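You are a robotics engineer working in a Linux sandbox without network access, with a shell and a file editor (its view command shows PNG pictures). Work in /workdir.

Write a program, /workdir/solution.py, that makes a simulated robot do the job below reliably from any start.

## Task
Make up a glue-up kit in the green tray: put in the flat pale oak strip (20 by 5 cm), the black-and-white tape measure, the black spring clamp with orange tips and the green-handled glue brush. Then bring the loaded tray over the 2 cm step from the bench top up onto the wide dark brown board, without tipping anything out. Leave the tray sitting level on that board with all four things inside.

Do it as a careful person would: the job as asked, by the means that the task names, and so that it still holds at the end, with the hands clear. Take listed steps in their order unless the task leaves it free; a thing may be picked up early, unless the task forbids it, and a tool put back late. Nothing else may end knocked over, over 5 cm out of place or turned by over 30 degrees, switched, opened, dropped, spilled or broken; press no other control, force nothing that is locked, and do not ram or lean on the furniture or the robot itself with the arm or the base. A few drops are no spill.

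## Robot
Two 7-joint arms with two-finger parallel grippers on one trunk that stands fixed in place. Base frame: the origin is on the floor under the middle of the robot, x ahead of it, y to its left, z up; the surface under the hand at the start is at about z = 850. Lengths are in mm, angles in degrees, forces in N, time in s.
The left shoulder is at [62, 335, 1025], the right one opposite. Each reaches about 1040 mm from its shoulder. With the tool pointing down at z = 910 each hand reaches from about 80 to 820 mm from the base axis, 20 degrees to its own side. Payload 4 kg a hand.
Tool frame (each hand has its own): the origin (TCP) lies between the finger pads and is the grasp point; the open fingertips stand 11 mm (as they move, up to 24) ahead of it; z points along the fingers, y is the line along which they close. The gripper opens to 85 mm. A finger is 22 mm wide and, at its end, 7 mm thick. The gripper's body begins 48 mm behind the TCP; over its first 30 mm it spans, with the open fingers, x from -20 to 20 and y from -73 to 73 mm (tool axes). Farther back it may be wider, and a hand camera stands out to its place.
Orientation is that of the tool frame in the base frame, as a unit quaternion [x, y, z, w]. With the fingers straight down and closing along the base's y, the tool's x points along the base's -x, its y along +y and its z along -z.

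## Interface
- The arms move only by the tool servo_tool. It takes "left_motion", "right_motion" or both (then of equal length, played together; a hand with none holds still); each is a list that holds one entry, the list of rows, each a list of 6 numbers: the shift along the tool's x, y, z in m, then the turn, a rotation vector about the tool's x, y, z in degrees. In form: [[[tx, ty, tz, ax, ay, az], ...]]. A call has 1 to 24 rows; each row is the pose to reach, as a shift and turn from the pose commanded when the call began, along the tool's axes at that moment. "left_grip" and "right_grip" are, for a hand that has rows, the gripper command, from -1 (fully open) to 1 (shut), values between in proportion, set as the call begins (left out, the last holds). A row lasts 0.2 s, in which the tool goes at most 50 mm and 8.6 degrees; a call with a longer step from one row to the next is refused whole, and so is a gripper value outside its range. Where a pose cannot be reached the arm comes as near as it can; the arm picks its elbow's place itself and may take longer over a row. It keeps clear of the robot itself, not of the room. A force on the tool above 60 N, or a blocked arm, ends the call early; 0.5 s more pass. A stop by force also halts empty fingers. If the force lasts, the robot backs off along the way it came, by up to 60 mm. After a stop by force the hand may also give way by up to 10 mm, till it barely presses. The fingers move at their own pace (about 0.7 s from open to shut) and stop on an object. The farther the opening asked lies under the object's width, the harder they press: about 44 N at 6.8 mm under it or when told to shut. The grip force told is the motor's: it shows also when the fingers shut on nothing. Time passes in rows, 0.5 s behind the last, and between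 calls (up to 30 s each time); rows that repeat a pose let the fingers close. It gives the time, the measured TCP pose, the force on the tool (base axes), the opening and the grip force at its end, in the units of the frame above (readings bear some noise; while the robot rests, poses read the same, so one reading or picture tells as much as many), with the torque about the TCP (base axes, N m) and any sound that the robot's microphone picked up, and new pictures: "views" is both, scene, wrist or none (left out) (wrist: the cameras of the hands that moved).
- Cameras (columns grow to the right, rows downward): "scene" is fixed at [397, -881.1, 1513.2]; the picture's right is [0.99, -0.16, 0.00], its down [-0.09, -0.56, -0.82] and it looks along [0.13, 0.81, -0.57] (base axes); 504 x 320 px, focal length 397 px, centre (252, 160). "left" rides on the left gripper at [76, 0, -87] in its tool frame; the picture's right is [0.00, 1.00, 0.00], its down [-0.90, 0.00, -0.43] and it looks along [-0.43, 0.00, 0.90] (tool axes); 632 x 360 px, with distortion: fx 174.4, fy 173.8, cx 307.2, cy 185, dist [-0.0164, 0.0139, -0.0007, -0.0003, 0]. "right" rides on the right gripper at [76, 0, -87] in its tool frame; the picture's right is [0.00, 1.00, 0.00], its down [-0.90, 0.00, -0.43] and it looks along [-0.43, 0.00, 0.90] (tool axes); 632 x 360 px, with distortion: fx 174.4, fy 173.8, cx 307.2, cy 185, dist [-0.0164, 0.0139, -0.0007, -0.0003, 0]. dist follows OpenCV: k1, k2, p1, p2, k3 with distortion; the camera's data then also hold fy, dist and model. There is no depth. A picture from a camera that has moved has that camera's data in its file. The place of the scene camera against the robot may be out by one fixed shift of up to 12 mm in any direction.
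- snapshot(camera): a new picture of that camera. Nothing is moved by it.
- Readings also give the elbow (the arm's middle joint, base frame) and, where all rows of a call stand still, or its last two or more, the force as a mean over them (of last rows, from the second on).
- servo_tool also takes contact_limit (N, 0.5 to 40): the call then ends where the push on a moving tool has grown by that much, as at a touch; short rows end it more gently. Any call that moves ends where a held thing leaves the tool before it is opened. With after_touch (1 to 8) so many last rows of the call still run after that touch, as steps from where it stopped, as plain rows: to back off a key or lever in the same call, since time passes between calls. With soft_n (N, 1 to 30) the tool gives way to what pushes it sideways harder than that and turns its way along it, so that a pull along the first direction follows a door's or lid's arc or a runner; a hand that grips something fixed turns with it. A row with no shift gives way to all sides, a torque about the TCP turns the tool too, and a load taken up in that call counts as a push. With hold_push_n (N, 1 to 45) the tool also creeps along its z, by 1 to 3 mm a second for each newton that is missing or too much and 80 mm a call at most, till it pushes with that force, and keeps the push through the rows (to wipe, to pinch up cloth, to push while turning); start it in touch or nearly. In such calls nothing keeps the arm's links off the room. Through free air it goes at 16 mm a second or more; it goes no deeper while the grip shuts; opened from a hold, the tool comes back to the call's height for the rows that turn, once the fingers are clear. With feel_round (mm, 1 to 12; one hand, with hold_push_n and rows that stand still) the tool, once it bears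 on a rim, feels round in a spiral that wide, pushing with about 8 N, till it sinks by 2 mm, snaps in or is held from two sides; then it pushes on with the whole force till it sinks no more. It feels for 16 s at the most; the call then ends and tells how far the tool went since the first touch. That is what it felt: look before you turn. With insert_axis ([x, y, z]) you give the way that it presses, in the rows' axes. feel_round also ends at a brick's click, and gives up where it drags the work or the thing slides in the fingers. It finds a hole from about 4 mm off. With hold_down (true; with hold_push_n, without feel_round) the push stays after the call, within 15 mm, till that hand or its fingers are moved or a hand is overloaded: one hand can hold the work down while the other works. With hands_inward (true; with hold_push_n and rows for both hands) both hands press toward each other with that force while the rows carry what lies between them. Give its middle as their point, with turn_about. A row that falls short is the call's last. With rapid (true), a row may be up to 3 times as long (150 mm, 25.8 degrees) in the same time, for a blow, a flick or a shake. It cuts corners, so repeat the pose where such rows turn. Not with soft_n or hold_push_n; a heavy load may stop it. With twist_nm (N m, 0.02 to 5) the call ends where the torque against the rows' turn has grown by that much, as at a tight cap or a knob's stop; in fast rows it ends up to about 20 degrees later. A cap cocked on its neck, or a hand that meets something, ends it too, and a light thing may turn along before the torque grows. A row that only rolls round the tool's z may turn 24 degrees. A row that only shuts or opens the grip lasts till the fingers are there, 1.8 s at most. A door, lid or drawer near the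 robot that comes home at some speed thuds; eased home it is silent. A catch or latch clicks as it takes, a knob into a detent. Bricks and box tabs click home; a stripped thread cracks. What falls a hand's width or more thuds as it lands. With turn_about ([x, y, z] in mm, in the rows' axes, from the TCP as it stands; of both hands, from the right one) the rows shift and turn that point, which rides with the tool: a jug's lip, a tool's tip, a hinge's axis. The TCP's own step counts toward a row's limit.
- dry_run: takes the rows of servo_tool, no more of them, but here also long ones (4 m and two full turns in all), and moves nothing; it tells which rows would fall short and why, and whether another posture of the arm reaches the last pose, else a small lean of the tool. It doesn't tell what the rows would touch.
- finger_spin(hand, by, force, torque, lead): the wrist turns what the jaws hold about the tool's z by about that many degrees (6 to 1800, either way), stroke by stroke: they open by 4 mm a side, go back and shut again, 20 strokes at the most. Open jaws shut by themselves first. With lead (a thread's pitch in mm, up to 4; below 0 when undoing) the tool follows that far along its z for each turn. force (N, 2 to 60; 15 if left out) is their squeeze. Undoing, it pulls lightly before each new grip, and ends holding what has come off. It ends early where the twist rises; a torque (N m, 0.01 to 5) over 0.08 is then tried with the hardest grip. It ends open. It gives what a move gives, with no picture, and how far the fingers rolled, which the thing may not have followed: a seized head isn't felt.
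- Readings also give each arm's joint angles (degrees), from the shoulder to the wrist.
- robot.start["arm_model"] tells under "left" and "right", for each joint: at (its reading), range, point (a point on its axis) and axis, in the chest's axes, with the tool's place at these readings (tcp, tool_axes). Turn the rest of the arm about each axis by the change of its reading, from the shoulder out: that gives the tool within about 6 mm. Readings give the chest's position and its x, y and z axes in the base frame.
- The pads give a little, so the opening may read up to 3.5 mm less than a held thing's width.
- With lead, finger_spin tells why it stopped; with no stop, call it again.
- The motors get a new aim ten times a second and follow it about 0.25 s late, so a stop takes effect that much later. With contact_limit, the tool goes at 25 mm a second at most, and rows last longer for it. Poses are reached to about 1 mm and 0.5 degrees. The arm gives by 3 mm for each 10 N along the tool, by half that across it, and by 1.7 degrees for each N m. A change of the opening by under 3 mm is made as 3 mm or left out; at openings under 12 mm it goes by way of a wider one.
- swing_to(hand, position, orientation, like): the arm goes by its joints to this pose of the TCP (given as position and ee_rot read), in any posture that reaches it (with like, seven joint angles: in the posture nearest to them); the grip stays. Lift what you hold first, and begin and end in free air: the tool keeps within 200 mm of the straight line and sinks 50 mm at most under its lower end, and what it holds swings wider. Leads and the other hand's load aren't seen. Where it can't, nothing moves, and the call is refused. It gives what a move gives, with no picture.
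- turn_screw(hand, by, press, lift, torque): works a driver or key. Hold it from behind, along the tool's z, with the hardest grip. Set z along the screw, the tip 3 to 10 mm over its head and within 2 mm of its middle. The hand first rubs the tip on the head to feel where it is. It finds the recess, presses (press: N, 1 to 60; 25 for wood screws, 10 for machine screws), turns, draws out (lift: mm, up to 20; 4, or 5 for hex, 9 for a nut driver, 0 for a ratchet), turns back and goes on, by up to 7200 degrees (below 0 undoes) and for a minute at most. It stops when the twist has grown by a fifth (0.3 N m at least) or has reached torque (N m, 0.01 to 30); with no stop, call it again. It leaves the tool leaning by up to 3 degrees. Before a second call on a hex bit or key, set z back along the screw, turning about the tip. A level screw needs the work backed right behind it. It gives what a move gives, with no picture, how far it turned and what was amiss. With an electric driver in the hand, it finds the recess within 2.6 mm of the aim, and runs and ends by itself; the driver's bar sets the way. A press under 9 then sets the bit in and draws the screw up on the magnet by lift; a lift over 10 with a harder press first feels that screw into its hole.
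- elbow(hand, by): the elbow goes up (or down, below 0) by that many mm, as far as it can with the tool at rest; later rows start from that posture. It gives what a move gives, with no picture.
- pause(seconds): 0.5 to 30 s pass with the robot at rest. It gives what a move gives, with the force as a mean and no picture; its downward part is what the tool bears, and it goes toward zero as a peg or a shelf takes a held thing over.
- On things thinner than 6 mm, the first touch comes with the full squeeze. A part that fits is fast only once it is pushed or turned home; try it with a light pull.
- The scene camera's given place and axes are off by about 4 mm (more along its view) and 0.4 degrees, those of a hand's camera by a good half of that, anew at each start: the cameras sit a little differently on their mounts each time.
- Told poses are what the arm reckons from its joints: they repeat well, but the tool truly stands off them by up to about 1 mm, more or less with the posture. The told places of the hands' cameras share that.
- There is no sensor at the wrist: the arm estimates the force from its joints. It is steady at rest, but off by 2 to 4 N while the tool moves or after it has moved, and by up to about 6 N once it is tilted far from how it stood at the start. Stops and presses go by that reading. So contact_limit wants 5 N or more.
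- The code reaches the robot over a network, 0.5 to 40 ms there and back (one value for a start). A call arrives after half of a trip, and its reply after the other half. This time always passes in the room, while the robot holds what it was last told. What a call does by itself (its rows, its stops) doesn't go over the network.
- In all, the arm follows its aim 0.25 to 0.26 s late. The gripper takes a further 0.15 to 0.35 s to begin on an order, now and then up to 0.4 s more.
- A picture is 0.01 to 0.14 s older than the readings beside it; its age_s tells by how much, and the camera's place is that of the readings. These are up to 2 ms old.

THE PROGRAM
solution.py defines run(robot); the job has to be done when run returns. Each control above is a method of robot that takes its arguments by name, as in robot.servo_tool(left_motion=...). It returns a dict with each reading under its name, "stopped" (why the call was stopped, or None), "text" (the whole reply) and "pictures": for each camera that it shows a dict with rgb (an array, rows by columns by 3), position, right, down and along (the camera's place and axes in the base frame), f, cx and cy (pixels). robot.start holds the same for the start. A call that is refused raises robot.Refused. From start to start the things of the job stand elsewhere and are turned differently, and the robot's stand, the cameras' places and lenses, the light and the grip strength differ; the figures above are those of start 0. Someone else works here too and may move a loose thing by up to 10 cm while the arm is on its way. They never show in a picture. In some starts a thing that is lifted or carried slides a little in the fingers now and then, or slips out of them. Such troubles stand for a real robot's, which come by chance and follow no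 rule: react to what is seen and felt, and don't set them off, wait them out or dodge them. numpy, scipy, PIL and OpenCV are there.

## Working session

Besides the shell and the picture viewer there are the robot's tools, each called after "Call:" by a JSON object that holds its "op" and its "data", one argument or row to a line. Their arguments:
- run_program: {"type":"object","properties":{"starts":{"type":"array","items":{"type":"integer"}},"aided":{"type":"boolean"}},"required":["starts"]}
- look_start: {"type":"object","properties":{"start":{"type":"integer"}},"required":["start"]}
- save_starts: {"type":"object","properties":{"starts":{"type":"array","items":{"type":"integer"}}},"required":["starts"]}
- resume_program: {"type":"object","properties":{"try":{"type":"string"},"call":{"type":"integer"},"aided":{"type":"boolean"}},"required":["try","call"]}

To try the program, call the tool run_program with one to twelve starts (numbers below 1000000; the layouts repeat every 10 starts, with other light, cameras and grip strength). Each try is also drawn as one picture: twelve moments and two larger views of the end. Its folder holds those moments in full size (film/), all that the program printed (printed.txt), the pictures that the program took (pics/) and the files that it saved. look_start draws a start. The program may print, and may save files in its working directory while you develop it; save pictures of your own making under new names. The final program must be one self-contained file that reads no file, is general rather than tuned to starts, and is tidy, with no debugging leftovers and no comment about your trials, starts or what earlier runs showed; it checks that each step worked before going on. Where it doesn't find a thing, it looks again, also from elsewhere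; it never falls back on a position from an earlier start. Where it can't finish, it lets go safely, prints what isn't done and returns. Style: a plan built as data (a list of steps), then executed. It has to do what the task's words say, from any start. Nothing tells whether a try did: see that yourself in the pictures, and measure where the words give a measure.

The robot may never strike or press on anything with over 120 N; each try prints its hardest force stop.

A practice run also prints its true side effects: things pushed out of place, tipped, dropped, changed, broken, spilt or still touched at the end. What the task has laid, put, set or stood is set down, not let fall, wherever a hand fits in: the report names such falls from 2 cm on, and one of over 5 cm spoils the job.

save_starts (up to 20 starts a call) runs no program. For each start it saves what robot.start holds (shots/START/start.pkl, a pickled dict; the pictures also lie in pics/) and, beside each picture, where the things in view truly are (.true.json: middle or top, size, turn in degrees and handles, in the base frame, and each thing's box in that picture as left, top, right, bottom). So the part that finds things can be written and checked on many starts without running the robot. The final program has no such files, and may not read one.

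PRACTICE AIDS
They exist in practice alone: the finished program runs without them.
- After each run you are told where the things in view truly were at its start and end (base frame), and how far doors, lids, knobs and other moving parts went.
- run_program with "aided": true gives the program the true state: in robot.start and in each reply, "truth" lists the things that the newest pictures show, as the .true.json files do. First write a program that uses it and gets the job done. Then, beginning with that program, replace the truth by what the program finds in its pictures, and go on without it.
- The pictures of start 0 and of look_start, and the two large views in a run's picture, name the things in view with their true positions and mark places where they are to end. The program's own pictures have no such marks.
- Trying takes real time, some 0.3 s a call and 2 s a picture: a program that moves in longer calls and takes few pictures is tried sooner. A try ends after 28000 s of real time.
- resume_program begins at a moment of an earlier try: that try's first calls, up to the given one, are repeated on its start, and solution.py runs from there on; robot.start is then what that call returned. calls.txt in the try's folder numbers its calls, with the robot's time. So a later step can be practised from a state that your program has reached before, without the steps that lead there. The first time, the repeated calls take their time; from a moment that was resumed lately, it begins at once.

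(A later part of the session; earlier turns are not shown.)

```bash
cd /workdir/dev && cat p0_head.py p1_geom.py p2_view.py
```

```text
import collections
import contextlib
import copy
import dataclasses
import functools
import itertools
import math

import cv2
import numpy as np
from scipy.spatial.transform import Rotation

UPPER_ARM, FOREARM, WRIST_TO_TCP = 420.8, 314.4, 309.5

HANDS = ("left", "right")
BENCH = 850.0
WORK_AREA = (100, 1250, -650, 800)

TRAY_INSIDE, TRAY_FLOOR, TRAY_RIM = np.array([117.0, 77.0]), 3.5, 50.0
FREE_AIR, LOOK_BACK, RELEASE = 1100.0, 90.0, 8.0
# ---------------------------------------------------------------- geometry
# A pose is [x, y, z, heading, tilt, roll]. A hand's heading is the bearing of the tool's -x (away from its
# camera), its tilt leans the fingers toward that bearing and its roll leans them along the closing line.
# A thing's pose, its place, is that of the middle of its underside.

def spin(axis, degrees):
    """Rotation matrices about the base's x (0), y (1) or z (2)."""
    a = np.radians(degrees)
    i, j = (axis + 1) % 3, (axis + 2) % 3
    m = np.zeros(np.shape(a) + (3, 3))
    m[..., axis, axis] = 1
    m[..., i, i] = m[..., j, j] = np.cos(a)
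    m[..., j, i] = np.sin(a)
    m[..., i, j] = -np.sin(a)
    return m


def axes_of(pose):
    pose = np.asarray(pose, float)
    return spin(2, pose[..., 3]) @ spin(1, -pose[..., 4]) @ spin(0, pose[..., 5])


def tool_axes(pose):
    return axes_of(pose) * [-1, 1, -1]


def pose_from(position, axes):
    angles = (np.arctan2(axes[..., 1, 0], axes[..., 0, 0]), np.arcsin(np.clip(axes[..., 2, 0], -1, 1)),
              np.arctan2(axes[..., 2, 1], axes[..., 2, 2]))
    return np.concatenate([position, np.degrees(np.stack(angles, -1))], -1)


def hand_pose(readings, hand):
    axes = Rotation.from_quat(readings[hand + "_ee_rot"]).as_matrix() * [-1, 1, -1]
    return pose_from(readings[hand + "_position"], axes)


def flat(x, y, z, heading=0):
    return np.array([x, y, z, heading, 0, 0], float)


def from_thing(place, points):
    """Points in a thing's own frame in the base frame, for one place or many."""
    return points @ np.swapaxes(axes_of(place), -1, -2) + place[..., None, :3]


def from_tool(pose, points):
    return from_thing(pose, points * [-1, 1, -1])


def compose(place, local):
    """Poses that are given in a thing's frame, in the base frame."""
    axes = axes_of(place)
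    return pose_from(place[..., :3] + (axes @ local[..., :3, None])[..., 0], axes @ axes_of(local))


def relative(place, pose):
    """A pose that is given in the base frame, in a thing's frame."""
    axes = axes_of(place)
    return pose_from((pose[:3] - place[:3]) @ axes, axes.T @ axes_of(pose))


def wrap(degrees, period=360):
    return (degrees + period / 2) % period - period / 2


def apart(a, b):
    """How far places or poses lie apart, a degree counting as a millimetre."""
    return np.hypot(np.linalg.norm((a - b)[..., :3], axis=-1), np.linalg.norm(wrap((a - b)[..., 3:]), axis=-1))


def raised(pose, by):
    out = np.array(pose, float)
    out[..., 2] += by
    return out


def backed(pose, by):
    """The pose drawn back along the fingers."""
    out = np.array(pose, float)
    out[..., :3] -= by * tool_axes(out)[..., 2]
    return out


def subdivide(way, step, turn):
    """The poses along a way, without its first, at most step mm and turn degrees apart."""
    out = []
    for a, b in zip(way[:-1], way[1:]):
        count = int(max(np.linalg.norm((b - a)[:3]) / step, np.abs(b - a)[3:].sum() / turn)) + 1
        out.extend(np.linspace(a, b, count + 1)[1:])
    return np.array(out)


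def combinations(*axes):
    return np.array(list(itertools.product(*axes)), float)


def flat_places(xs, ys, z, headings):
    return combinations(xs, ys, [z], headings, [0], [0])


def box(x, y, z, pitch=None):
    """The corners of a box, or with pitch (one, or one for each axis) a lattice of points on its faces."""
    if pitch is None:
        return combinations(x, y, z)
    spans = np.array([x, y, z], float)
    points = combinations(*map(np.linspace, *spans.T, np.int32(np.ptp(spans, axis=1) / pitch) + 2))
    return points[((points == points.min(0)) | (points == points.max(0))).any(1)]


def fingertip(opening):
    """How far the fingertips stand ahead of the TCP."""
    return math.sqrt(57.15 ** 2 - (opening / 2 - 5.5) ** 2) - 32.7


def hand_boxes(opening):
    """The hand's bulk as boxes in the tool frame: first the fingers, then the body."""
    tip, half = fingertip(opening), opening / 2
    elbow = 61 + 12 * opening / 85
    finger = [((-11, 11), (half, half + 7), (tip - 7, tip)),
              ((-11, 11), (half, half + 12), (tip - 39, tip - 7)),
              ((-14, 14), (half, half + 29), (tip - 58, tip - 40)),
              ((-17, 17), (half + 10, (half + 29 + elbow) / 2), (tip - 75, tip - 56)),
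              ((-20, 20), (30, elbow), (-88, tip - 70))]
    fingers = [(x, (side * y[0], side * y[1]), z) for x, y, z in finger for side in (1, -1)]
    body = [((-20, 20), (-40, 40), (-100, -48)), ((-38, 38), (-38, 38), (-310, -100)),
            ((-55, -35), (-20, 20), (-120, -83)), ((38, 100), (-24, 24), (-122, -83)),
            ((35, 80), (-47, 47), (-172, -135))]
    return fingers, body


@functools.lru_cache(None)
def hand_points(opening, fine=True):
    """Points on the hand; the fine ones lie so close that a thin wall cannot pass between them."""
    fingers, body = hand_boxes(opening)
    return np.vstack([box(*b, (12, 3, 12) if fine else 13) for b in fingers[:6]]
                     + [box(*b, 30) for b in fingers[6:] + body])


def reach_margin(shoulder, pose):
    """How far (mm or degrees) the arm, elbow up, stays from its limits at these poses."""
    pose = np.asarray(pose, float)
    axes = tool_axes(pose)
    line = pose[..., :3] - WRIST_TO_TCP * axes[..., 2] - shoulder
    span = np.linalg.norm(line, axis=-1)
    ahead = line / span[..., None]
    above = [0, 0, 1] - ahead[..., 2:] * ahead
    above /= np.linalg.norm(above, axis=-1, keepdims=True) + 1e-9
    cos = np.clip((span ** 2 + FOREARM ** 2 - UPPER_ARM ** 2) / (2 * span * FOREARM), -1, 1)[..., None]
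    forearm = (((cos * ahead - np.sqrt(1 - cos ** 2) * above)[..., None, :]) @ axes)[..., 0, :]
    bend = np.degrees(np.arccos(np.clip(forearm[..., 2], -1, 1)))
    twist = np.degrees(np.abs(np.arctan2(forearm[..., 1], forearm[..., 0])))
    plan = line[..., :2]
    out = np.linalg.norm(plan, axis=-1)
    past_trunk = shoulder[:2] + np.clip(-plan @ shoulder[:2] / out ** 2, 0, 1)[..., None] * plan
    off_trunk, off_shoulder = (np.linalg.norm(v, axis=-1) for v in (past_trunk, (pose[..., :3] - shoulder)[..., :2]))
    return np.min([UPPER_ARM + FOREARM - 5 - span, span - 270, out - 120, off_trunk - 180, off_shoulder - 160,
                   114 - bend, bend - 12, 166 - twist], axis=0)


# ---------------------------------------------------------------- pictures

def ramp(value, none, full):
    return np.clip((value - none) / (full - none), 0, 1)


def sample(image, pixels):
    """The image's values at these pixels (any leading shape), 0 outside it."""
    out = cv2.remap(image, pixels.reshape(-1, pixels.shape[-2], 2).astype(np.float32), None, cv2.INTER_LINEAR)
    return out.reshape(pixels.shape[:-1] + image.shape[2:])


def ground(area, cell, z):
    """A lattice of points over area (x from, x to, y from, y to), rows by y and columns by x."""
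    x, y = np.meshgrid(np.arange(area[0], area[1], cell), np.arange(area[2], area[3], cell))
    return np.stack([x, y, np.full(x.shape, z)], -1).astype(np.float32)


class View:
    """One picture, with the robot masked out and its colours told against the bench's own.
    One that is washed out by too much light is masked out whole."""

    def __init__(self, picture, robot_bulk):
        self.lens = picture
        self.eye = np.asarray(picture["position"], np.float32)
        self.axes = np.array([picture["right"], picture["down"], picture["along"]], np.float32).T
        self.on_hand = "dist" in picture
        rgb = picture["rgb"].astype(np.float32)
        self.clear = self._unhidden(robot_bulk)
        wood, not_washed_out = self._bench_colour(rgb)
        self.tone = np.log((cv2.GaussianBlur(rgb, (0, 0), 0.6) + 4) / (wood + 4))
        self.usable = bool(not_washed_out > 0.45)
        self.on_bench = self.clear = self.clear * self.usable
        self.maps = {}

    def confine(self, area):
        """Leaves out what lies beyond the bench, for all but the vivid colours."""
        points = ground(np.add(area, [14, -10, 14, -10]), 4, BENCH).reshape(-1, 3)
        pixels = self.pixels(points[(points - self.eye) @ self.axes[:, 2] > 15])
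        inside = cv2.fillConvexPoly(np.zeros_like(self.clear), cv2.convexHull(pixels.astype(np.int32)), 1)
        self.on_bench = self.clear * inside
        return self

    def without(self, cover):
        """The same view, less what a convex cloud of points covers."""
        view, free = copy.copy(self), self._unhidden([cover])
        view.clear, view.on_bench = self.clear * free, self.on_bench * free
        return view

    def mask(self, kind):
        return self.clear if kind in ("green", "orange", "pencil") else self.on_bench

    def pixels(self, points):
        local = (np.asarray(points, np.float32) - self.eye) @ self.axes
        depth = np.maximum(local[..., 2], 1e-3)
        x, y = np.clip(local[..., 0] / depth, -3, 3), np.clip(local[..., 1] / depth, -3, 3)
        if self.on_hand:
            k1, k2, p1, p2, k3 = (float(k) for k in self.lens["dist"])
            r2 = np.minimum(x * x + y * y, 6)
            scale = 1 + r2 * (k1 + r2 * (k2 + r2 * k3))
            x, y = (x * scale + 2 * p1 * x * y + p2 * (r2 + 2 * x * x),
                    y * scale + 2 * p2 * x * y + p1 * (r2 + 2 * y * y))
        return np.stack([self.lens["cx"] + self.lens["f"] * x,
                         self.lens["cy"] + self.lens.get("fy", self.lens["f"]) * y], -1)

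    def weight(self, kind, points):
        """How much this view counts at these points: 0 where hidden, more where it sees finely."""
        ray = np.asarray(points, np.float32) - self.eye
        far = np.linalg.norm(ray, axis=-1)
        fine = self.lens["f"] / far * np.abs(ray[..., 2]) / far
        return sample(self.mask(kind), self.pixels(points)) * fine * (1 if self.on_hand else 0.7)

    def _unhidden(self, bulk):
        hidden = np.zeros(self.lens["rgb"].shape[:2], np.uint8)
        for points in bulk:
            own_housing = np.linalg.norm(points - self.eye, axis=1).min() < 20
            points = points[(points - self.eye) @ self.axes[:, 2] > 15]
            if len(points) > 2 and not own_housing:
                cv2.fillConvexPoly(hidden, cv2.convexHull(self.pixels(points).astype(np.int32)), 1)
        hidden = cv2.dilate(hidden, np.ones((9, 9), np.uint8))
        hidden[[0, 1, -2, -1]] = hidden[:, [0, 1, -2, -1]] = 1
        return (1 - hidden).astype(np.float32)

    def _bench_colour(self, rgb):
        """The usual colour of the light wood in the picture, and the share of it that is not washed out."""
        pixels = self.pixels(ground(WORK_AREA, 8, BENCH))
        seen = sample(rgb, pixels)[sample(self.clear, pixels) > 0.9]
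        red, green, blue = seen.T
        wood = seen[(red > 0.85 * green) & (green > 0.75 * red) & ((green > 1.12 * blue) | (green > 250))]
        if len(wood) < 20:
            return np.full(3, 200, np.float32), 0
        wood = wood[wood[:, 1] > 0.6 * np.percentile(wood[:, 1], 90)]
        return np.median(wood, axis=0), np.mean(wood[:, 1] < 251)

    def colour(self, kind, blur=0):
        """How much each pixel looks like that kind of surface, from 0 to 1."""
        if (kind, blur) not in self.maps:
            if blur:
                self.maps[kind, blur] = cv2.GaussianBlur(self.colour(kind), (0, 0), blur)
            else:
                red, light, blue = np.moveaxis(self.tone, -1, 0)
                self.maps[kind, blur] = COLOURS[kind](light, red - light, blue - light)
        return self.maps[kind, blur]


# Each rule takes a pixel's lightness, redness and blueness as logarithms against the bench's colour.
COLOURS = {
    "any": lambda l, r, b: np.stack([l, r, 1.5 * b], -1),
    "green": lambda l, r, b: ramp(-r - np.maximum(b, 0), 0.12, 0.45),
    "brown": lambda l, r, b: np.min([ramp(l, -0.22, -0.4), ramp(r + b, 0.07, 0.16), ramp(b, -0.08, 0),
                                     ramp(r, -0.02, 0.05), ramp(r, 0.4, 0.3)], axis=0),
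    "orange": lambda l, r, b: ramp(r + 0.3 * np.minimum(b + 0.15, 0) + 0.25 * np.minimum(l + 0.3, 0), 0.11, 0.24),
    "grey": lambda l, r, b: np.min([np.maximum(ramp(b - r, 0.13, 0.3), ramp(l, -1.0, -1.5) * ramp(r, 0.22, 0.1)),
                                    ramp(b, 0.62, 0.48), ramp(r, -0.45, -0.3),
                                    np.maximum(ramp(l, 0.05, -0.1), ramp(b, 0.19, 0.25))], axis=0),
    "black": lambda l, r, b: ramp(l, -0.7, -1.2) * ramp(r, 0.12, 0) * ramp(r, -0.5, -0.35),
    "white": lambda l, r, b: ramp(l, -0.45, -0.2) * ramp(b, 0.13, 0.22) * ramp(r, -0.35, -0.25),
    "pencil": lambda l, r, b: np.min([ramp(r, 0.03, 0.11), ramp(b, -0.1, -0.23), ramp(l, 0.15, -0.05)], axis=0),
    "oak": lambda l, r, b: np.min([ramp(b, 0.0, -0.08), ramp(b, -0.5, -0.35), ramp(r, -0.25, -0.15),
                                   ramp(r, 0.25, 0.17)], axis=0),
    "bench": lambda l, r, b: np.min([ramp(l, -0.6, -0.4), ramp(abs(r), 0.16, 0.1), ramp(b - r, 0.22, 0.14),
                                     ramp(b, -0.3, -0.2)], axis=0),
    "wood": lambda l, r, b: np.min([ramp(b - r, 0.25, 0.15), ramp(b + 0.8 * r, -0.38, -0.25), ramp(r, -0.25, -0.15),
                                    ramp(l, -1.5, -1.1)], axis=0),
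    "clutter": lambda l, r, b: 1 - np.max([COLOURS[kind](l, r, b) for kind in ("wood", "green", "brown")]
                                          + [ramp(l, 0.04, 0.12)], axis=0),
}


def robot_bulk(readings, shoulders):
    """Both arms as a list of convex point clouds."""
    bulk = []
    for hand in HANDS:
        pose = hand_pose(readings, hand)
        fingers, body = hand_boxes(min(readings[hand + "_finger_gap"], 85))
        bulk += [from_tool(pose, box(*b, 20)) for b in fingers + body]
        joints = [shoulders[hand] - [0, 0, 280], shoulders[hand], np.array(readings[hand + "_elbow"]),
                  backed(pose, WRIST_TO_TCP)[:3]]
        link = box(*[(-42, 42)] * 3)
        bulk += [np.vstack([a + link, b + link]) for a, b in zip(joints[:-1], joints[1:])]
    return bulk


def mount_error(view, pose, opening):
    """How far a hand camera sits from its told place (tool frame), found by fitting the edges of the finger pads."""
    tip, face, back = fingertip(opening), opening / 2 + 1, opening / 2 + 7.4
    pad = np.array([(11, back, tip - 37), (11, face, tip - 37), (-11, face, tip - 37),
                    (-11, face, tip), (11, face, tip), (11, back, tip)])
    lines = pad[[(0, 1), (1, 2), (2, 3), (3, 4), (4, 5), (5, 0), (1, 4)], :]
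    lines = np.vstack([lines, lines * [1, -1, 1]])
    points = np.linspace(lines[:, 0], lines[:, 1], 9, axis=1)[:, 1:-1].reshape(-1, 3)
    along = np.repeat(np.diff(view.pixels(from_tool(pose, lines)), axis=1)[:, 0], 7, axis=0)
    lengths = np.linalg.norm(along, axis=1)
    normals = along[:, ::-1] * [1, -1] / lengths[:, None]
    error = np.zeros(3)
    for step, blur in ((3, 1.8), (1, 1.0), (0.3, 0.7)):
        trials = error + step * combinations(*[range(-3, 4)] * 3)
        pixels, image = view.pixels(from_tool(pose, points - trials[:, None])), view.colour("any", blur)
        contrast = np.abs(sample(image, pixels + blur * normals) - sample(image, pixels - blur * normals))[..., 0]
        error = trials[np.argmax(contrast / (contrast + 0.6) @ lengths)]
    return error
```

```bash
cd /workdir/dev && cat p3_find.py
```

```text
# ---------------------------------------------------------------- the things

@dataclasses.dataclass
class Hold:
    """A way to take hold: the jaws close across a line through `middle`, the fingertips at its height."""
    middle: tuple
    width: float
    play: float = 0     # how far along the line the grip may lie
    bearing: float = 0
    cost: float = 0
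    roll: float = 0     # the thing is carried turned about the line by this much, to make up for its sag


@dataclasses.dataclass(eq=False)
class Shape:
    """A thing as it lies: how it looks, the room it takes up and the ways to take hold of it."""
    parts: list             # (colour, corners of a convex part in the thing's frame)
    least: float            # the share of its outline that the pictures must bear out
    solids: list = None     # its convex pieces, where these differ from the parts
    holds: tuple = ()
    period: float = 180     # it looks the same after this turn
    marks: tuple = ()       # (colour, its usual share of the thing's area at the least)
    by_edges: bool = False  # fitted by any edges rather than by those of its colour
    cell: float = 3         # the pitch of the search for it
    turns: tuple = (0,)     # turns to try where its plan tells little

    def __post_init__(self):
        self.solids = self.solids or [corners for _, corners in self.parts]
        self.corners = np.vstack(self.solids)
        self.radius = np.hypot(*self.corners[:, :2].T).max()
        self.height = self.corners[:, 2].max()
        self.sole = np.vstack([plan_points(solid) for solid in self.solids])


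def plan_points(corners):
    """Points that cover a convex piece's plan, at z = 0."""
    ring = cv2.convexHull(np.float32(corners[:, :2]))[:, 0]
    ring = np.pad(np.vstack([ring, ring[:1]]), ((0, 0), (0, 2)))
    edge, coarse = (subdivide(ring, pitch, 1)[:, :3] for pitch in (8, 24))
    return np.vstack([edge, *(edge.mean(0) + share * (coarse - edge.mean(0)) for share in (0.25, 0.6))])


def bar(a, b, half, z):
    """A level bar from a to b."""
    a, b = np.array(a, float), np.array(b, float)
    side = half * np.array([a[1] - b[1], b[0] - a[0]]) / np.linalg.norm(b - a)
    return np.array([[*(end + s * side), h] for end in (a, b) for s in (1, -1) for h in z])


def tray_shape():
    (u, v), floor = TRAY_INSIDE + 1.5, box((-119, 119), (-79, 79), (0, TRAY_FLOOR))
    ring = [(u, v), (-u, v), (-u, -v), (u, -v)]
    walls = [bar(a, b, 1.5, (0, TRAY_RIM)) for a, b in zip(ring, ring[1:] + ring[:1])]
    holds = [Hold((0, side * v, z), 3, 42, cost=cost, roll=-4.5 * side)
             for side in (1, -1) for z, cost in ((14, 0), (20, 12))]
    return Shape([("green", box((-119.5, 119.5), (-79.5, 79.5), (0, TRAY_RIM)))], 0.33, [floor] + walls, holds,
                 marks=(("green", 0.55),), cell=6)


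def cup_shape():
    pencils = [("pencil", np.vstack([box((r - 3, r + 3), (-3, 3), (z,)) for r, z in ends]) @ spin(2, bearing))
               for bearing in range(0, 360, 60) for ends in (((24, 60), (31, 95)), ((31, 95), (39, 130)))]
    return Shape(pencils, 0.12, [np.float32([53, 0, 158]) @ spin(2, np.arange(0, 360, 20))], period=60)


def clamp_shape():
    arm = [("orange", bar((-76, 38.5), (-32, 34.5), 5, (3, 20))),
           ("grey", bar((-34, 27), (-5, 21.5), 6, (5, 18))),
           ("grey", bar((-5, 21.5), (46, 19), 6.5, (5, 18))),
           ("grey", bar((46, 19), (62, 12), 5, (6, 17)))]
    jaws = ("orange", box((54, 75), (-7.5, 7.5), (4, 19)))
    parts = arm + [(colour, corners * [1, -1, 1]) for colour, corners in arm] + [jaws]
    return Shape(parts, 0.17, holds=[Hold((19, 0, 6), 57, 6)], period=360)


def tape_shapes():
    """The tape measure standing, and lying on its side."""
    profile = [(-33, 0), (33, 0)] + [(33.5 * math.cos(a), 33.5 + 33.5 * math.sin(a)) for a in np.linspace(0, np.pi, 9)]
    marks = (("black", 0.15), ("white", 0.05))
    return [Shape([("grey", np.array([(u, v, z) for u, z in profile for v in (-16, 16)]))], 0.26,
                  holds=[Hold((0, 0, 24), 32), Hold((0, 0, 24), 67, bearing=90, cost=25)], marks=marks,
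                  turns=range(0, 180, 30)),
            Shape([("grey", np.array([(u, v - 33.5, z) for u, v in profile for z in (1, 32)]))], 0.26,
                  holds=[Hold((0, 0, 8), 67, bearing=bearing) for bearing in (0, 90)], period=360, marks=marks,
                  turns=range(0, 360, 40))]


def brush_shape():
    parts = [("green", box((-30, 97), (-7, 7), (2, 11))), ("grey", box((-60, -31), (-7, 7), (2, 11)))]
    return Shape(parts, 0.26, [box((-96, 97), (-8, 8), (0, 12))], [Hold((-5, 0, 2.5), 16, 42)], period=360)


def plank_shape(colour, size, least, **more):
    u, v, z = size[0] / 2, size[1] / 2, size[2]
    faces = [(colour, box((-u, u), (-v, v), heights)) for heights in ((0, z), (z,))]
    return Shape(faces, least, [faces[0][1]], marks=((colour, 0.35),), by_edges=True, **more)


# Each thing has one shape for each way it can lie.
SHAPES = {
    "board": [plank_shape("brown", (420, 140, 22), 0.35, cell=6)],
    "tray": [tray_shape()],
    "cup": [cup_shape()],
    "strip": [plank_shape("oak", (200, 50, 18), 0.33, holds=[Hold((0, 0, 3), 50, 30)])],
    "tape": tape_shapes(),
    "clamp": [clamp_shape()],
    "brush": [brush_shape()],
}


# ---------------------------------------------------------------- finding things

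SLIDES = flat_places(range(-2, 3), range(-2, 3), 0, range(-2, 3))
LEANS = combinations(*[(-1, 0, 1)] * 6)


@dataclasses.dataclass(eq=False)
class Sighting:
    shape: Shape
    place: np.ndarray
    quality: float = 0      # the share of its outline that the pictures bear out
    seen: float = 0         # how many whole outlines were in view

    def cover(self):
        """The room that it takes up, even if it hangs a little lower."""
        return from_thing(self.place, np.vstack([self.shape.corners, raised(self.shape.corners, -12)]))


def fused(views, colour, points, process=None):
    """The views' weighted verdict on this colour at a lattice of points."""
    total = weights = 0
    for view in views:
        weight, image = view.weight(colour, points), sample(view.colour(colour), view.pixels(points))
        if process:
            weight, image = weight[..., None], process(image)
        total, weights = total + weight * image, weights + weight
    return total / (weights + 0.01)


def edges(image):
    """An image's edges as two layers, the cosine and sine of twice their bearing; faint ones count less."""
    dy, dx = np.gradient(np.atleast_3d(cv2.GaussianBlur(np.float32(image), (0, 0), 0.6)), axis=(0, 1))
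    xx, yy, xy = (dx * dx).sum(-1), (dy * dy).sum(-1), (dx * dy).sum(-1)
    return np.stack([xx - yy, 2 * xy], -1) / (xx + yy + 0.04 ** 2)[..., None]


def footprint(corners, origin, cell, size):
    mask = np.zeros(size, np.uint8)
    hull = cv2.convexHull(np.round((corners[:, :2] - origin) / cell * 16).astype(np.int32))
    return cv2.fillConvexPoly(mask, hull, 1, shift=4)


def disc(cells):
    return cv2.getStructuringElement(cv2.MORPH_ELLIPSE, (2 * cells + 1, 2 * cells + 1))


def bench_area(views):
    """The bench top's extent: x from, x to, y from, y to."""
    points = ground(WORK_AREA, 5, BENCH)
    top = cv2.morphologyEx(np.uint8(fused(views, "bench", points) > 0.5), cv2.MORPH_OPEN, disc(5))
    _, labels, stats, _ = cv2.connectedComponentsWithStats(top)
    top = labels == 1 + stats[1:, cv2.CC_STAT_AREA].argmax()
    x, y = (line[share > 0.08 * share.max()]
            for line, share in ((points[0, :, 0], top.sum(0)), (points[:, 0, 1], top.sum(1))))
    return np.array([x[0], x[-1], y[0], y[-1]], float)


def likely_places(shape, views, area, z, count):
    """Slides the shape's plan over the bench, at every turn, and gives the best matches."""
    cell, half = shape.cell, int(shape.radius / shape.cell) + 6
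    if min(area[1] - area[0], area[3] - area[2]) < 10:
        return []
    wide = np.add(area, np.array([-1, 1, -1, 1]) * half * cell)
    layers = {}
    for colour, corners in shape.parts:
        layers.setdefault((colour, corners[:, 2].mean().round()), []).append(corners)
    maps = {key: fused(views, key[0], ground(wide, cell, z + key[1])) for key in layers}
    marks = [fused(views, colour, ground(wide, cell, z + shape.height / 2)) / share for colour, share in shape.marks]
    if shape.by_edges:
        lines = fused(views, "any", ground(wide, cell, z + shape.height), edges)
    yaws = np.arange(0, shape.period, 4 if shape.by_edges else 6 if shape.radius > 60 else 15)
    scores = []
    for yaw in yaws:
        score = 0
        for key, parts in layers.items():
            inside = np.max([footprint(c @ spin(2, -yaw), -half * cell, cell, (2 * half + 1,) * 2) for c in parts], 0)
            ring = cv2.dilate(inside, disc(4)) - cv2.dilate(inside, disc(1))
            kernel = np.float32(inside / inside.sum() - 0.8 * ring / ring.sum())
            score = score + cv2.matchTemplate(maps[key], kernel, cv2.TM_CCORR) / len(layers)
        if shape.by_edges:
            kernel = edges(inside / 8)
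            score = score + 2 * cv2.matchTemplate(lines, kernel / np.linalg.norm(kernel, axis=-1).sum(), cv2.TM_CCORR)
        for mark in marks:
            score = score * np.minimum(cv2.matchTemplate(mark, np.float32(inside / inside.sum()), cv2.TM_CCORR), 1)
        scores.append(score)
    best, turn = np.max(scores, 0), np.argmax(scores, 0)
    places = []
    for _ in range(count):
        row, column = np.unravel_index(best.argmax(), best.shape)
        places.append(flat(area[0] + column * cell, area[2] + row * cell, z, yaws[turn[row, column]]))
        cv2.circle(best, (int(column), int(row)), 8, -9, -1)
    return places


def outline(view, corners, place):
    """Points of a part's outline in this view (thing's frame), their outward normals and weights."""
    pixels = view.pixels(from_thing(place, corners))
    ring = cv2.convexHull(pixels, returnPoints=False)[:, 0]
    points, normals, lengths = [], [], []
    for a, b in zip(ring, np.roll(ring, -1)):
        edge, length = pixels[b] - pixels[a], np.linalg.norm(corners[b] - corners[a])
        count = int(min(length / 8, 14)) + 1
        normal = np.array([edge[1], -edge[0]]) / (np.linalg.norm(edge) + 1e-6)
        points.extend(np.linspace(corners[a], corners[b], 2 * count + 1)[1::2])
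        normals.extend([normal * np.sign(normal @ (pixels[a] - pixels.mean(0)))] * count)
        lengths.extend([min(length / count, 8)] * count)
    return np.array(points), np.array(normals), np.array(lengths)


def agreement(shape, views, place, trials, blur):
    """For each trial place, the share of the outline that the views bear out; and how much is in view."""
    total, weights, seen = collections.Counter(), collections.Counter(), 0
    for view in views:
        shown, whole = 0, 1e-6
        for colour, corners in shape.parts:
            points, normals, lengths = outline(view, corners, place)
            weight = lengths * view.weight(colour, from_thing(place, points))
            whole, shown = whole + lengths.sum(), shown + lengths[weight > 0].sum()
            if not weight.any():
                continue
            pixels, across = view.pixels(from_thing(trials, points)), 1.5 * blur * normals
            image = view.colour("any" if shape.by_edges else colour, blur)
            step = sample(image, pixels - across) - sample(image, pixels + across)
            if shape.by_edges:
                along = across[:, ::-1] * [1, -1]
                drift = np.linalg.norm(sample(image, pixels - along) - sample(image, pixels + along), axis=-1)
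                step = np.linalg.norm(step, axis=-1)
                step = (step - drift) / (step + drift + 0.08)
            total[colour] = total[colour] + step @ weight
            weights[colour] += weight.sum()
        seen += shown / whole
    shares = sum((total[colour] / math.sqrt(weights[colour]) for colour in total), np.zeros(len(trials)))
    return shares / (sum(map(math.sqrt, weights.values())) + 1e-6), seen


def fit(shape, views, place, stages=(4, 4, 1.3, 0.5), steps=SLIDES):
    """Moves the shape from a rough place, in ever finer steps, till its outline suits the views."""
    scale = np.append([1, 1, 1], 57 / np.array([shape.radius, shape.radius, max(shape.corners[:, 1].max(), 25)]))
    for step in stages:
        trials = place + steps * step * scale
        share, seen = agreement(shape, views, place, trials, 1.6 if step > 2 else 1.0)
        best = np.argmax(share - 1e-3 * step * np.abs(steps).sum(1))
        place = trials[best]
    sighting = Sighting(shape, place, share[best], seen)
    for colour, usual in shape.marks:
        sighting.quality *= min(colour_share(sighting, views, colour) / usual, 1)
    return sighting


def colour_share(sighting, views, colour):
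    """The share of the thing's area in the pictures that has this colour."""
    total, weights = 0, 1e-6
    corners = from_thing(sighting.place, sighting.shape.corners)
    for view in views:
        inside = footprint(view.pixels(corners), 0, 1, view.clear.shape) * view.mask(colour)
        total, weights = total + (inside * view.colour(colour)).sum(), weights + inside.sum()
    return total / weights


def best_first(sightings):
    return sorted(sightings, key=lambda sighting: -sighting.quality)


def level_sightings(shape, views, area, z):
    """Sightings of a shape that lies level at z, with its middle in this area."""
    found = []
    for place in likely_places(shape, views, area, z, 3):
        turned = best_first(fit(shape, views, place + flat(0, 0, 0, turn), (4,)) for turn in shape.turns)
        found.append(fit(shape, views, turned[0].place))
    return found


def leaning_sightings(shape, views, area):
    """Sightings of a shape that lies on or against other things in this area."""
    rough = [fit(shape, views, place + [0, 0, 0, 0, *lean], (4,))
             for z in BENCH + np.arange(4, 60, 12) for place in likely_places(shape, views, area, z, 3)
             for lean in ((0, 0), (12, 0), (-12, 0), (0, 25), (0, -25))]
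    better = [fit(shape, views, sighting.place, (5, 3, 3), LEANS) for sighting in best_first(rough)[:10]]
    found = [fit(shape, views, sighting.place, (3, 1.5, 1.5, 1.5, 0.7), LEANS) for sighting in best_first(better)[:4]]
    return [sighting for sighting in found if from_thing(sighting.place, shape.corners)[:, 2].min() > BENCH - 6
            and (math.hypot(*sighting.place[4:]) > 7 or sighting.place[2] > BENCH + 12)]


def around(place, radius):
    return np.repeat(place[:2], 2) + np.array([-1, 1, -1, 1]) * radius


def overlap(a, b):
    return np.where([True, False, True, False], np.maximum(a, b), np.minimum(a, b))


def over(thing, support):
    """Whether a thing's middle lies within the other's plan."""
    return bool((np.abs(relative(support.place, thing.place)[:2]) < support.shape.corners.max(0)[:2]).all())
```

```bash
cd /workdir/dev && cat p4_plan.py p9_dev.py
```

```text
# ---------------------------------------------------------------- free space, grips and routes

MAP_CELL = 2.0
MAP_ORIGIN = np.array(WORK_AREA[::2], float)
MAP_SIZE = ground(WORK_AREA, MAP_CELL, BENCH).shape[:2]


def on_map(corners):
    return footprint(corners, MAP_ORIGIN, MAP_CELL, MAP_SIZE)


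def clutter_heights(views, things, bench):
    """A height map of the wall and of whatever lies on the bench besides the known things."""
    heights = np.full(MAP_SIZE, BENCH, np.float32)
    known = [on_map(from_thing(thing.place, thing.shape.corners)) for name, thing in things.items() if name != "strip"]
    solid = on_map(box(bench[:2] + [45, 0], bench[2:] + [45, -45], [0])) & ~cv2.dilate(np.max(known, 0), disc(8))
    solid &= fused([view for view in views if view.on_hand], "clutter", ground(WORK_AREA, MAP_CELL, BENCH + 14)) > 0.62
    for top in range(30, 160, 20):
        solid = cv2.morphologyEx(solid, cv2.MORPH_OPEN, disc(1))
        heights[solid > 0] = BENCH + top
        solid = cv2.dilate(solid, disc(2))
        for view in views:
            pixels = view.pixels(ground(WORK_AREA, MAP_CELL, BENCH + top + 8))
            solid &= (sample(view.colour("clutter", 1.0), pixels) > 0.25) | (sample(view.on_bench, pixels) < 1)
    heights[:, int((bench[1] - MAP_ORIGIN[0]) / MAP_CELL):] = BENCH + 900
    return heights


class Obstacles:
    """Everything on the bench as a height map, with the free room round it at each height."""

    def __init__(self, clutter, things):
        self.heights = clutter.copy()
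        for thing in things:
            for solid in thing.shape.solids:
                corners = from_thing(thing.place, solid)
                self.heights = np.maximum(self.heights, on_map(corners) * np.float32(corners[:, 2].max()))
        self.tops = np.unique(self.heights)
        layers = [np.uint8(self.heights >= top) for top in (*self.tops, np.inf)]
        self.room = MAP_CELL * np.array([
            np.minimum(cv2.distanceTransform(1 - solid, cv2.DIST_L2, 5), 99)
            - np.minimum(cv2.distanceTransform(solid, cv2.DIST_L2, 5), 99) for solid in layers], np.float32)

    @staticmethod
    def _cells(points):
        cells = np.rint((points[..., :2] - MAP_ORIGIN) / MAP_CELL).astype(int)
        return np.clip(cells[..., 1], 0, MAP_SIZE[0] - 1), np.clip(cells[..., 0], 0, MAP_SIZE[1] - 1)

    def height(self, points):
        return self.heights[self._cells(points)]

    def clearance(self, points):
        """The least sideways room of each cloud of points; below 0 where it is inside something."""
        return self.room[(np.searchsorted(self.tops, points[..., 2]), *self._cells(points))].min(-1)


def cramped(room, wanted, least):
    """The cost of having less room than wanted; endless under the least."""
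    return np.where(room < least, np.inf, 20 * (np.maximum(wanted - room, 0) / wanted) ** 2)


def hand_room(obstacles, poses, openings):
    room = np.zeros(len(poses))
    for opening in np.unique(openings):
        these = openings == opening
        room[these] = obstacles.clearance(from_tool(poses[these], hand_points(opening)))
    return room


@dataclasses.dataclass
class Arm:
    shoulder: np.ndarray
    misses: list    # poses at which it has failed

    def cost(self, poses, *on_the_way):
        """The cost of working at these poses, which grows near the arm's limits and near its misses."""
        margin = np.min([reach_margin(self.shoulder, pose) for pose in (poses, *on_the_way)], 0)
        return 0.6 * cramped(margin, 16, 0) + sum(15 * ramp(apart(poses, miss), 40, 0) for miss in self.misses)


def grip_pose(spot, heading, tilt, width):
    """The hand pose that has the pads' ends over spot, their lowest corner at its height."""
    tip, lean = fingertip(width), math.radians(tilt)
    back = (tip - 8) * math.sin(lean)
    rise = tip * math.cos(lean) + 11 * abs(math.sin(lean))
    return compose(flat(*spot, heading), np.array([-back, 0, rise, 0, tilt, 0]))


GRIP = np.dtype([("pose", float, 6), ("carry", float, 6), ("width", float), ("opening", float), ("cost", float)])
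TILTS = {0: 0, -15: 3, -25: 6, -35: 10, -45: 16, 15: 4, 25: 9, 35: 16}      # tilt: its cost


@functools.lru_cache(None)
def grips_of(shape):
    """All grips of a shape, with the hand's pose in its frame."""
    grips = []
    for hold in shape.holds:
        for offset in np.linspace(-hold.play, hold.play, 1 + 2 * min(int(hold.play / 6), 4)):
            spot = compose(flat(*hold.middle, hold.bearing), flat(offset, 0, 0))[:3]
            for flip, tilt, spare in itertools.product((0, 180), TILTS, (12, 22)):
                pose = grip_pose(spot, hold.bearing + flip, tilt, hold.width)
                carry = compose(np.array([*spot, 0, 0, hold.roll]), pose - flat(*spot))
                cost = hold.cost + TILTS[tilt] + 0.6 * abs(offset)
                grips.append((pose, carry, hold.width, min(hold.width + spare, 85), cost))
    return np.array(grips, GRIP)


def hover(place, level, grip):
    """The hand's pose with the thing lifted from this place to the carrying level."""
    return compose(raised(place, np.maximum(level - place[..., 2], 20)) * [1, 1, 1, 1, 0, 0], grip["carry"])


def pick_costs(arm, place, grips, level, obstacles, others):
    """The cost of each grip on a thing at this place; others are the obstacles less the thing itself."""
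    poses = compose(place, grips["pose"])
    look = backed(poses, LOOK_BACK)
    room = np.minimum(*(hand_room(obstacles, pose, grips["opening"]) for pose in (poses, look)))
    jaws = combinations((-11, 0, 11), np.linspace(-0.5, 0.5, 31), [6]) * np.ones((len(grips), 1, 1))
    jaws[..., 1] *= grips["opening"][:, None]
    return (grips["cost"] + 1.5 * cramped(room, 10, -3) + cramped(others.clearance(from_tool(poses, jaws)), 1, 0)
            + arm.cost(poses, look, hover(place, level, grips)))


def best_pair(arm, grips, grip_costs, goals, goal_costs, level, obstacles, bound=np.inf):
    """The cheapest way to set a thing down, as (cost, grip, goal); None where none is under the bound."""
    least = (grip_costs[:, None] + goal_costs).ravel()
    order, best = np.argsort(least), None
    for start in range(0, len(order), 1000):
        pairs = order[start:start + 1000]
        pairs = pairs[least[pairs] < bound]
        if not len(pairs):
            break
        grip, goal = grips[pairs // len(goals)], goals[pairs % len(goals)]
        poses = compose(goal, grip["pose"])
        cost = least[pairs] + arm.cost(poses, hover(goal, level, grip))
        open_ = cost < bound
        room = hand_room(obstacles, poses[open_], np.minimum(grip["width"][open_] + RELEASE, 85))
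        cost[open_] += 1.5 * cramped(room, 8, 1)
        if cost.min() < bound:
            bound, best = cost.min(), (cost.min(), grip[cost.argmin()], goal[cost.argmin()])
    return best


def onward_costs(arm, places, grips, goals, goal_costs, level, obstacles):
    """For each place, about what the move from there to the best goal would cost this arm."""
    costs = np.full(len(places), np.inf)
    for grip in grips[(grips["opening"] == grips["opening"].min()) & (grips["cost"] <= max(TILTS.values()))]:
        best = best_pair(arm, np.array([grip]), np.array([grip["cost"]]), goals, goal_costs, level, obstacles)
        if best:
            poses = compose(places, grip["pose"])
            costs = np.minimum(costs, best[0] + arm.cost(poses, backed(poses, LOOK_BACK), hover(places, level, grip)))
    return costs


def goals_in_tray(shape, tray, obstacles, aside):
    """Places for a thing in the tray and their costs; aside is the tray's axis along which it should make room."""
    local = flat_places(range(-92, 93, 4), range(-56, 57, 4), 0, range(0, 360, 90))
    corners = from_thing(local, shape.corners)[..., :2]
    fits = (np.abs(corners) < TRAY_INSIDE - 2).all((1, 2))
    places, corners = compose(tray, local[fits]), corners[fits]
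    sole = from_thing(places, shape.sole)
    places[:, 2] = obstacles.height(sole).max(1)
    sole[..., 2] = places[:, 2:3] + 1
    borne = np.mean([(obstacles.height(sole + shift) > sole[..., 2] - 3).mean(1)
                     for shift in combinations((-6, 6), (-6, 6), [0])], 0)
    depth = tray[2] + TRAY_RIM - places[:, 2]
    costs = cramped(obstacles.clearance(sole), 10, 1) + 60 * (1 - borne) + 10 * cramped(depth, 20, 6) - 0.4 * depth
    if aside is not None:
        costs -= 0.6 * np.maximum(corners[..., aside].min(1), -corners[..., aside].max(1))
    return places, costs


def goals_on_board(shape, board, obstacles):
    """Places for the tray on the board, the middle and the board's own direction costing least."""
    turns = np.add.outer((0, 180), range(-24, 25, 8)).flat
    local = flat_places(range(-75, 76, 15), (-10, 0, 10), board.shape.height, turns)
    places = compose(board.place, local)
    room = obstacles.clearance(from_thing(raised(places, 1), shape.sole))
    return places, np.abs(local[:, :2]) @ [0.3, 0.6] + np.abs(wrap(local[:, 3], 180)) + cramped(room, 20, 2)


def goals_on_bench(shape, bench, obstacles):
    """Free places on the bench, clear of its edges, and their costs."""
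    edge = shape.radius + 15
    places = flat_places(np.arange(bench[0] + edge, 760, 40), np.arange(bench[2] + edge, bench[3] - edge, 40),
                         BENCH, range(0, 360, 30))
    room = obstacles.clearance(from_thing(raised(places, 1), shape.sole))
    return places[room > 14], 1.5 * cramped(room[room > 14], 50, 0)


def route(shoulder, start, end, bulk, obstacles, sag, bench):
    """A short, low way over the bench that keeps the bulk (tool frame) clear even if it sags; or None."""
    def room(poses):
        return obstacles.clearance(raised(from_tool(poses, bulk), -sag))

    def costs(ways):
        poses = np.linspace(ways[:, :-1], ways[:, 1:], 10, axis=2).reshape(len(ways), -1, 6)
        outside = np.maximum(bench[::2] + 90 - poses[..., :2], poses[..., :2] - bench[1::2] + 90).max(-1)
        rate = (1 + 3 * cramped(room(poses), 35, -np.inf) + cramped(reach_margin(shoulder, poses), 8, -np.inf)
                + np.maximum(poses[..., 2] - max(start[2], end[2]), 0) / 20 + np.maximum(outside, 0) / 20)
        return (np.linalg.norm(np.diff(poses, axis=1), axis=-1) * (rate[:, 1:] + rate[:, :-1])).sum(1)

    def passable(way, wanted):
        """Only close to an end of the way may there be less room than wanted, and then as little as there."""
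        poses, ends = subdivide(way, 15, 5), way[[0, -1]]
        near_ends = (room(ends) - 3 + 0.2 * apart(poses[:, None], ends)).min(1)
        return (reach_margin(shoulder, poses).min() > min(reach_margin(shoulder, ends).min(), 0) - 2
                and (room(poses) > np.minimum(near_ends, wanted)).all())

    turn = wrap(end[3] - start[3])
    straight = np.array([np.linspace(start, [*end[:3], start[3] + by, *end[4:]], 5)
                         for by in (turn, turn - math.copysign(360, turn))])
    for way in straight:
        if passable(way, 30):
            return way
    random, found = np.random.default_rng(0), []
    while len(found) < 2 or len(found) < 6 and not any(passable(way, 12) for way in found):
        ways = straight
        for spread, count in [(1, 300)] + [(0.75 ** k, 90) for k in range(1, 10)]:
            trials = ways[np.arange(count) % len(ways)]
            noise = (random.normal(size=(count, 1, 4)) + random.normal(size=(count, 3, 4))) * [90, 70, 30, 35]
            trials[:, 1:-1, :4] += spread * noise
            trials[:, 1:-1, 2] = np.maximum(trials[:, 1:-1, 2], min(start[2], end[2]))
            ways = np.vstack([ways, trials])
            ways = ways[np.argsort(costs(ways))[:10]]
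        found.append(ways[0])
    return next((found[k] for k in np.argsort(costs(np.array(found))) if passable(found[k], 6)), None)


def ready_pose(shoulder, pose):
    """A pose above this one, in free air and well within reach."""
    pulls = np.arange(-150, 400, 25.0)
    inward = (shoulder - pose[:3])[:2] / np.linalg.norm((shoulder - pose[:3])[:2])
    poses = np.tile([*pose[:2], max(pose[2], FREE_AIR), *pose[3:]], (len(pulls), 1))
    poses[:, :2] += pulls[:, None] * inward
    return poses[np.argmax(np.minimum(reach_margin(shoulder, poses), 12) - 0.01 * np.abs(pulls)
                           - 0.1 * np.maximum(poses[:, 0] - 750, 0))]

# ---- development logging
import pickle, time
_LOG, _PICS, _T = [], [], {}
_NAMES={'tray':'green order tray','board':'short walnut board','cup':'pencil cup','strip':'oak offcut','tape':'tape measure','clamp':'spring clamp','brush':'glue brush'}
def _f(x): return ','.join(f'{v:.0f}' if abs(v)>=10 else f'{v:.1f}' for v in x)
def _say(*a):
    _LOG.append(' '.join(map(str,a)))
def _truth(n):
    t=_T.get(_NAMES[n])
    if not t: return None
    p=flat(*t['centre'][:2],t['foot_top_z'][0],t['yaw'])
    if n=='clamp': p=compose(p,flat(0,-21.5,0))
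    return p
_call=Rig.call
def _call2(self,control,**k):
    self.n=getattr(self,'n',0)+1
    r=_call(self,control,**k)
    if r.get('truth'):
        _T.clear(); _T.update({x['name']:x for x in r['truth']})
    if control=='snapshot':
        j=_JOB[0]
        _PICS.append((self.n,k['camera'],r['pictures'][k['camera']],{a:b for a,b in self.readings.items() if a not in('pictures','text','truth')},dict(_T),
            {n:(SHAPES[n].index(s.shape),s.place.copy()) for n,s in j.things.items()},(j.held.name,j.held_place()) if j.held else None,dict(self.offsets)))
        _say(f"  #{self.n} snap {k['camera']} pic{len(_PICS)-1}")
    else:
        h=k.get('hand') or ('left' if 'left_motion' in k else 'right')
        held=getattr(_JOB[0],'held',None); extra=''
        if held and _truth(held.name) is not None:
            d=relative(_JOB[0].held_place(),_truth(held.name))[:4]; d[3]=wrap(d[3],180)
            extra=f"inhand {_f(d)} tilt {_T[_NAMES[held.name]]['tilt']}"
        _say(f"  #{self.n} t{r['t']} {control[:5]} {h[0]} {_f(self.pose(h))} m{reach_margin(self.shoulders[h],self.pose(h)):.0f} gap {self.gap(h)} F {_f(r[h+'_contact_force'])} J {_f(np.array(r[h+'_joint angles'])[[0,2,4,5,6]])}",
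             'limit' if 'contact_limit' in k else '', 'STOP '+r['stopped'].split('):')[-1][:28 if 'contact_limit' in k else 150] if r['stopped'] else '', 'FAR' if 'far as the arm can' in r['text'] else '', extra, ('SOUND '+str(r.get('sound'))) if r.get('sound') else '')
    return r
Rig.call=_call2
_locate=Job.locate
def _locate2(self,name,views,**k):
    old=self.things[name].place.copy() if name in self.things else None
    ok=_locate(self,name,views,**k); t=_truth(name); s=self.things.get(name)
    msg=f"    locate {name} {'ok' if ok else 'MISSED'}"
    if s is not None:
        msg+=f" {SHAPES[name].index(s.shape)} at {_f(s.place if s.place[4:].any() else s.place[:4])} q{s.quality:.2f} s{s.seen:.1f}"
        if old is not None: msg+=f" moved {np.hypot(*(old-s.place)[:2]):.0f}"
        if t is not None:
            d=relative(t,s.place)[:4]; d[3]=wrap(d[3],s.shape.period); msg+=f" err {_f(d)}"+(f" TILT{_T[_NAMES[name]]['tilt']}" if _T[_NAMES[name]]['tilt']>3 else '')+(' BAD' if ok and np.hypot(*d[:2])>7 or ok and (abs(d[3])>7 and name!='cup') else '')
    _say(msg); return ok
Job.locate=_locate2
def _wrap(name):
    f=getattr(Job,name)
    def g(self,*a):
        _say(name.upper(), *[(f"{x.name} {x.hand} grip {_f(x.grip['pose'][:5])} open {x.grip['opening']:.0f} goal {_f(x.goal[:4])} {'' if x.final else 'RELAY'}" if isinstance(x,Move) else x) for x in a])
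        try: return f(self,*a)
        except Setback as e:
            _say('SETBACK in',name,e); raise
    setattr(Job,name,g)
for _n in ('approach','grasp','carry','set_down','recover','look_again'): _wrap(_n)
_JOB=[None]
_init=Job.__init__
def _init2(self,robot):
    _JOB[0]=self; _init(self,robot)
Job.__init__=_init2
_run=run
def run(robot):
    t0=time.time()
    try: _run(robot)
    finally:
        _say('real',round(time.time()-t0),'cpu',round(time.process_time()))
        j=_JOB[0]
        open('dev.txt','w').write('\n'.join(_LOG)+'\n'); np.save('clutter.npy',(j.clutter-850).clip(0,255).astype(np.uint8)) if j.clutter is not None else 0; pickle.dump((_PICS,j.bench),open('log.pkl','wb'))

# ---- test only: let go of things on the way
INJECT={}
_move=Rig.move
_RNG=[None]
def _move2(self,hand,way,step=34,touch=None):
    j=_JOB[0]
    if _RNG[0] is None: _RNG[0]=np.random.default_rng(int(abs(self.robot.start['pictures']['scene']['rgb'].astype(int).sum())))
    if j.held and step in(16,30) and INJECT.get(j.held.name) and apart(self.pose(hand),way[-1])>60:
        p,lo,hi=INJECT.pop(j.held.name)
        if _RNG[0].random()<p:
            w=np.array([self.pose(hand),*way],float); w[:,3]=np.unwrap(w[:,3],period=360); P=subdivide(w,20,6)
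            f=_RNG[0].uniform(lo,hi); _move(self,hand,P[:max(1,int(f*len(P)))],step)
            _say('INJECT',j.held.name,round(f,2),_f(j.held_place())); self.grip(hand,min(85,self.gap(hand)+25)); self.grip(hand,0)
            raise Setback('injected drop')
    return _move(self,hand,way,step,touch)
Rig.move=_move2
```

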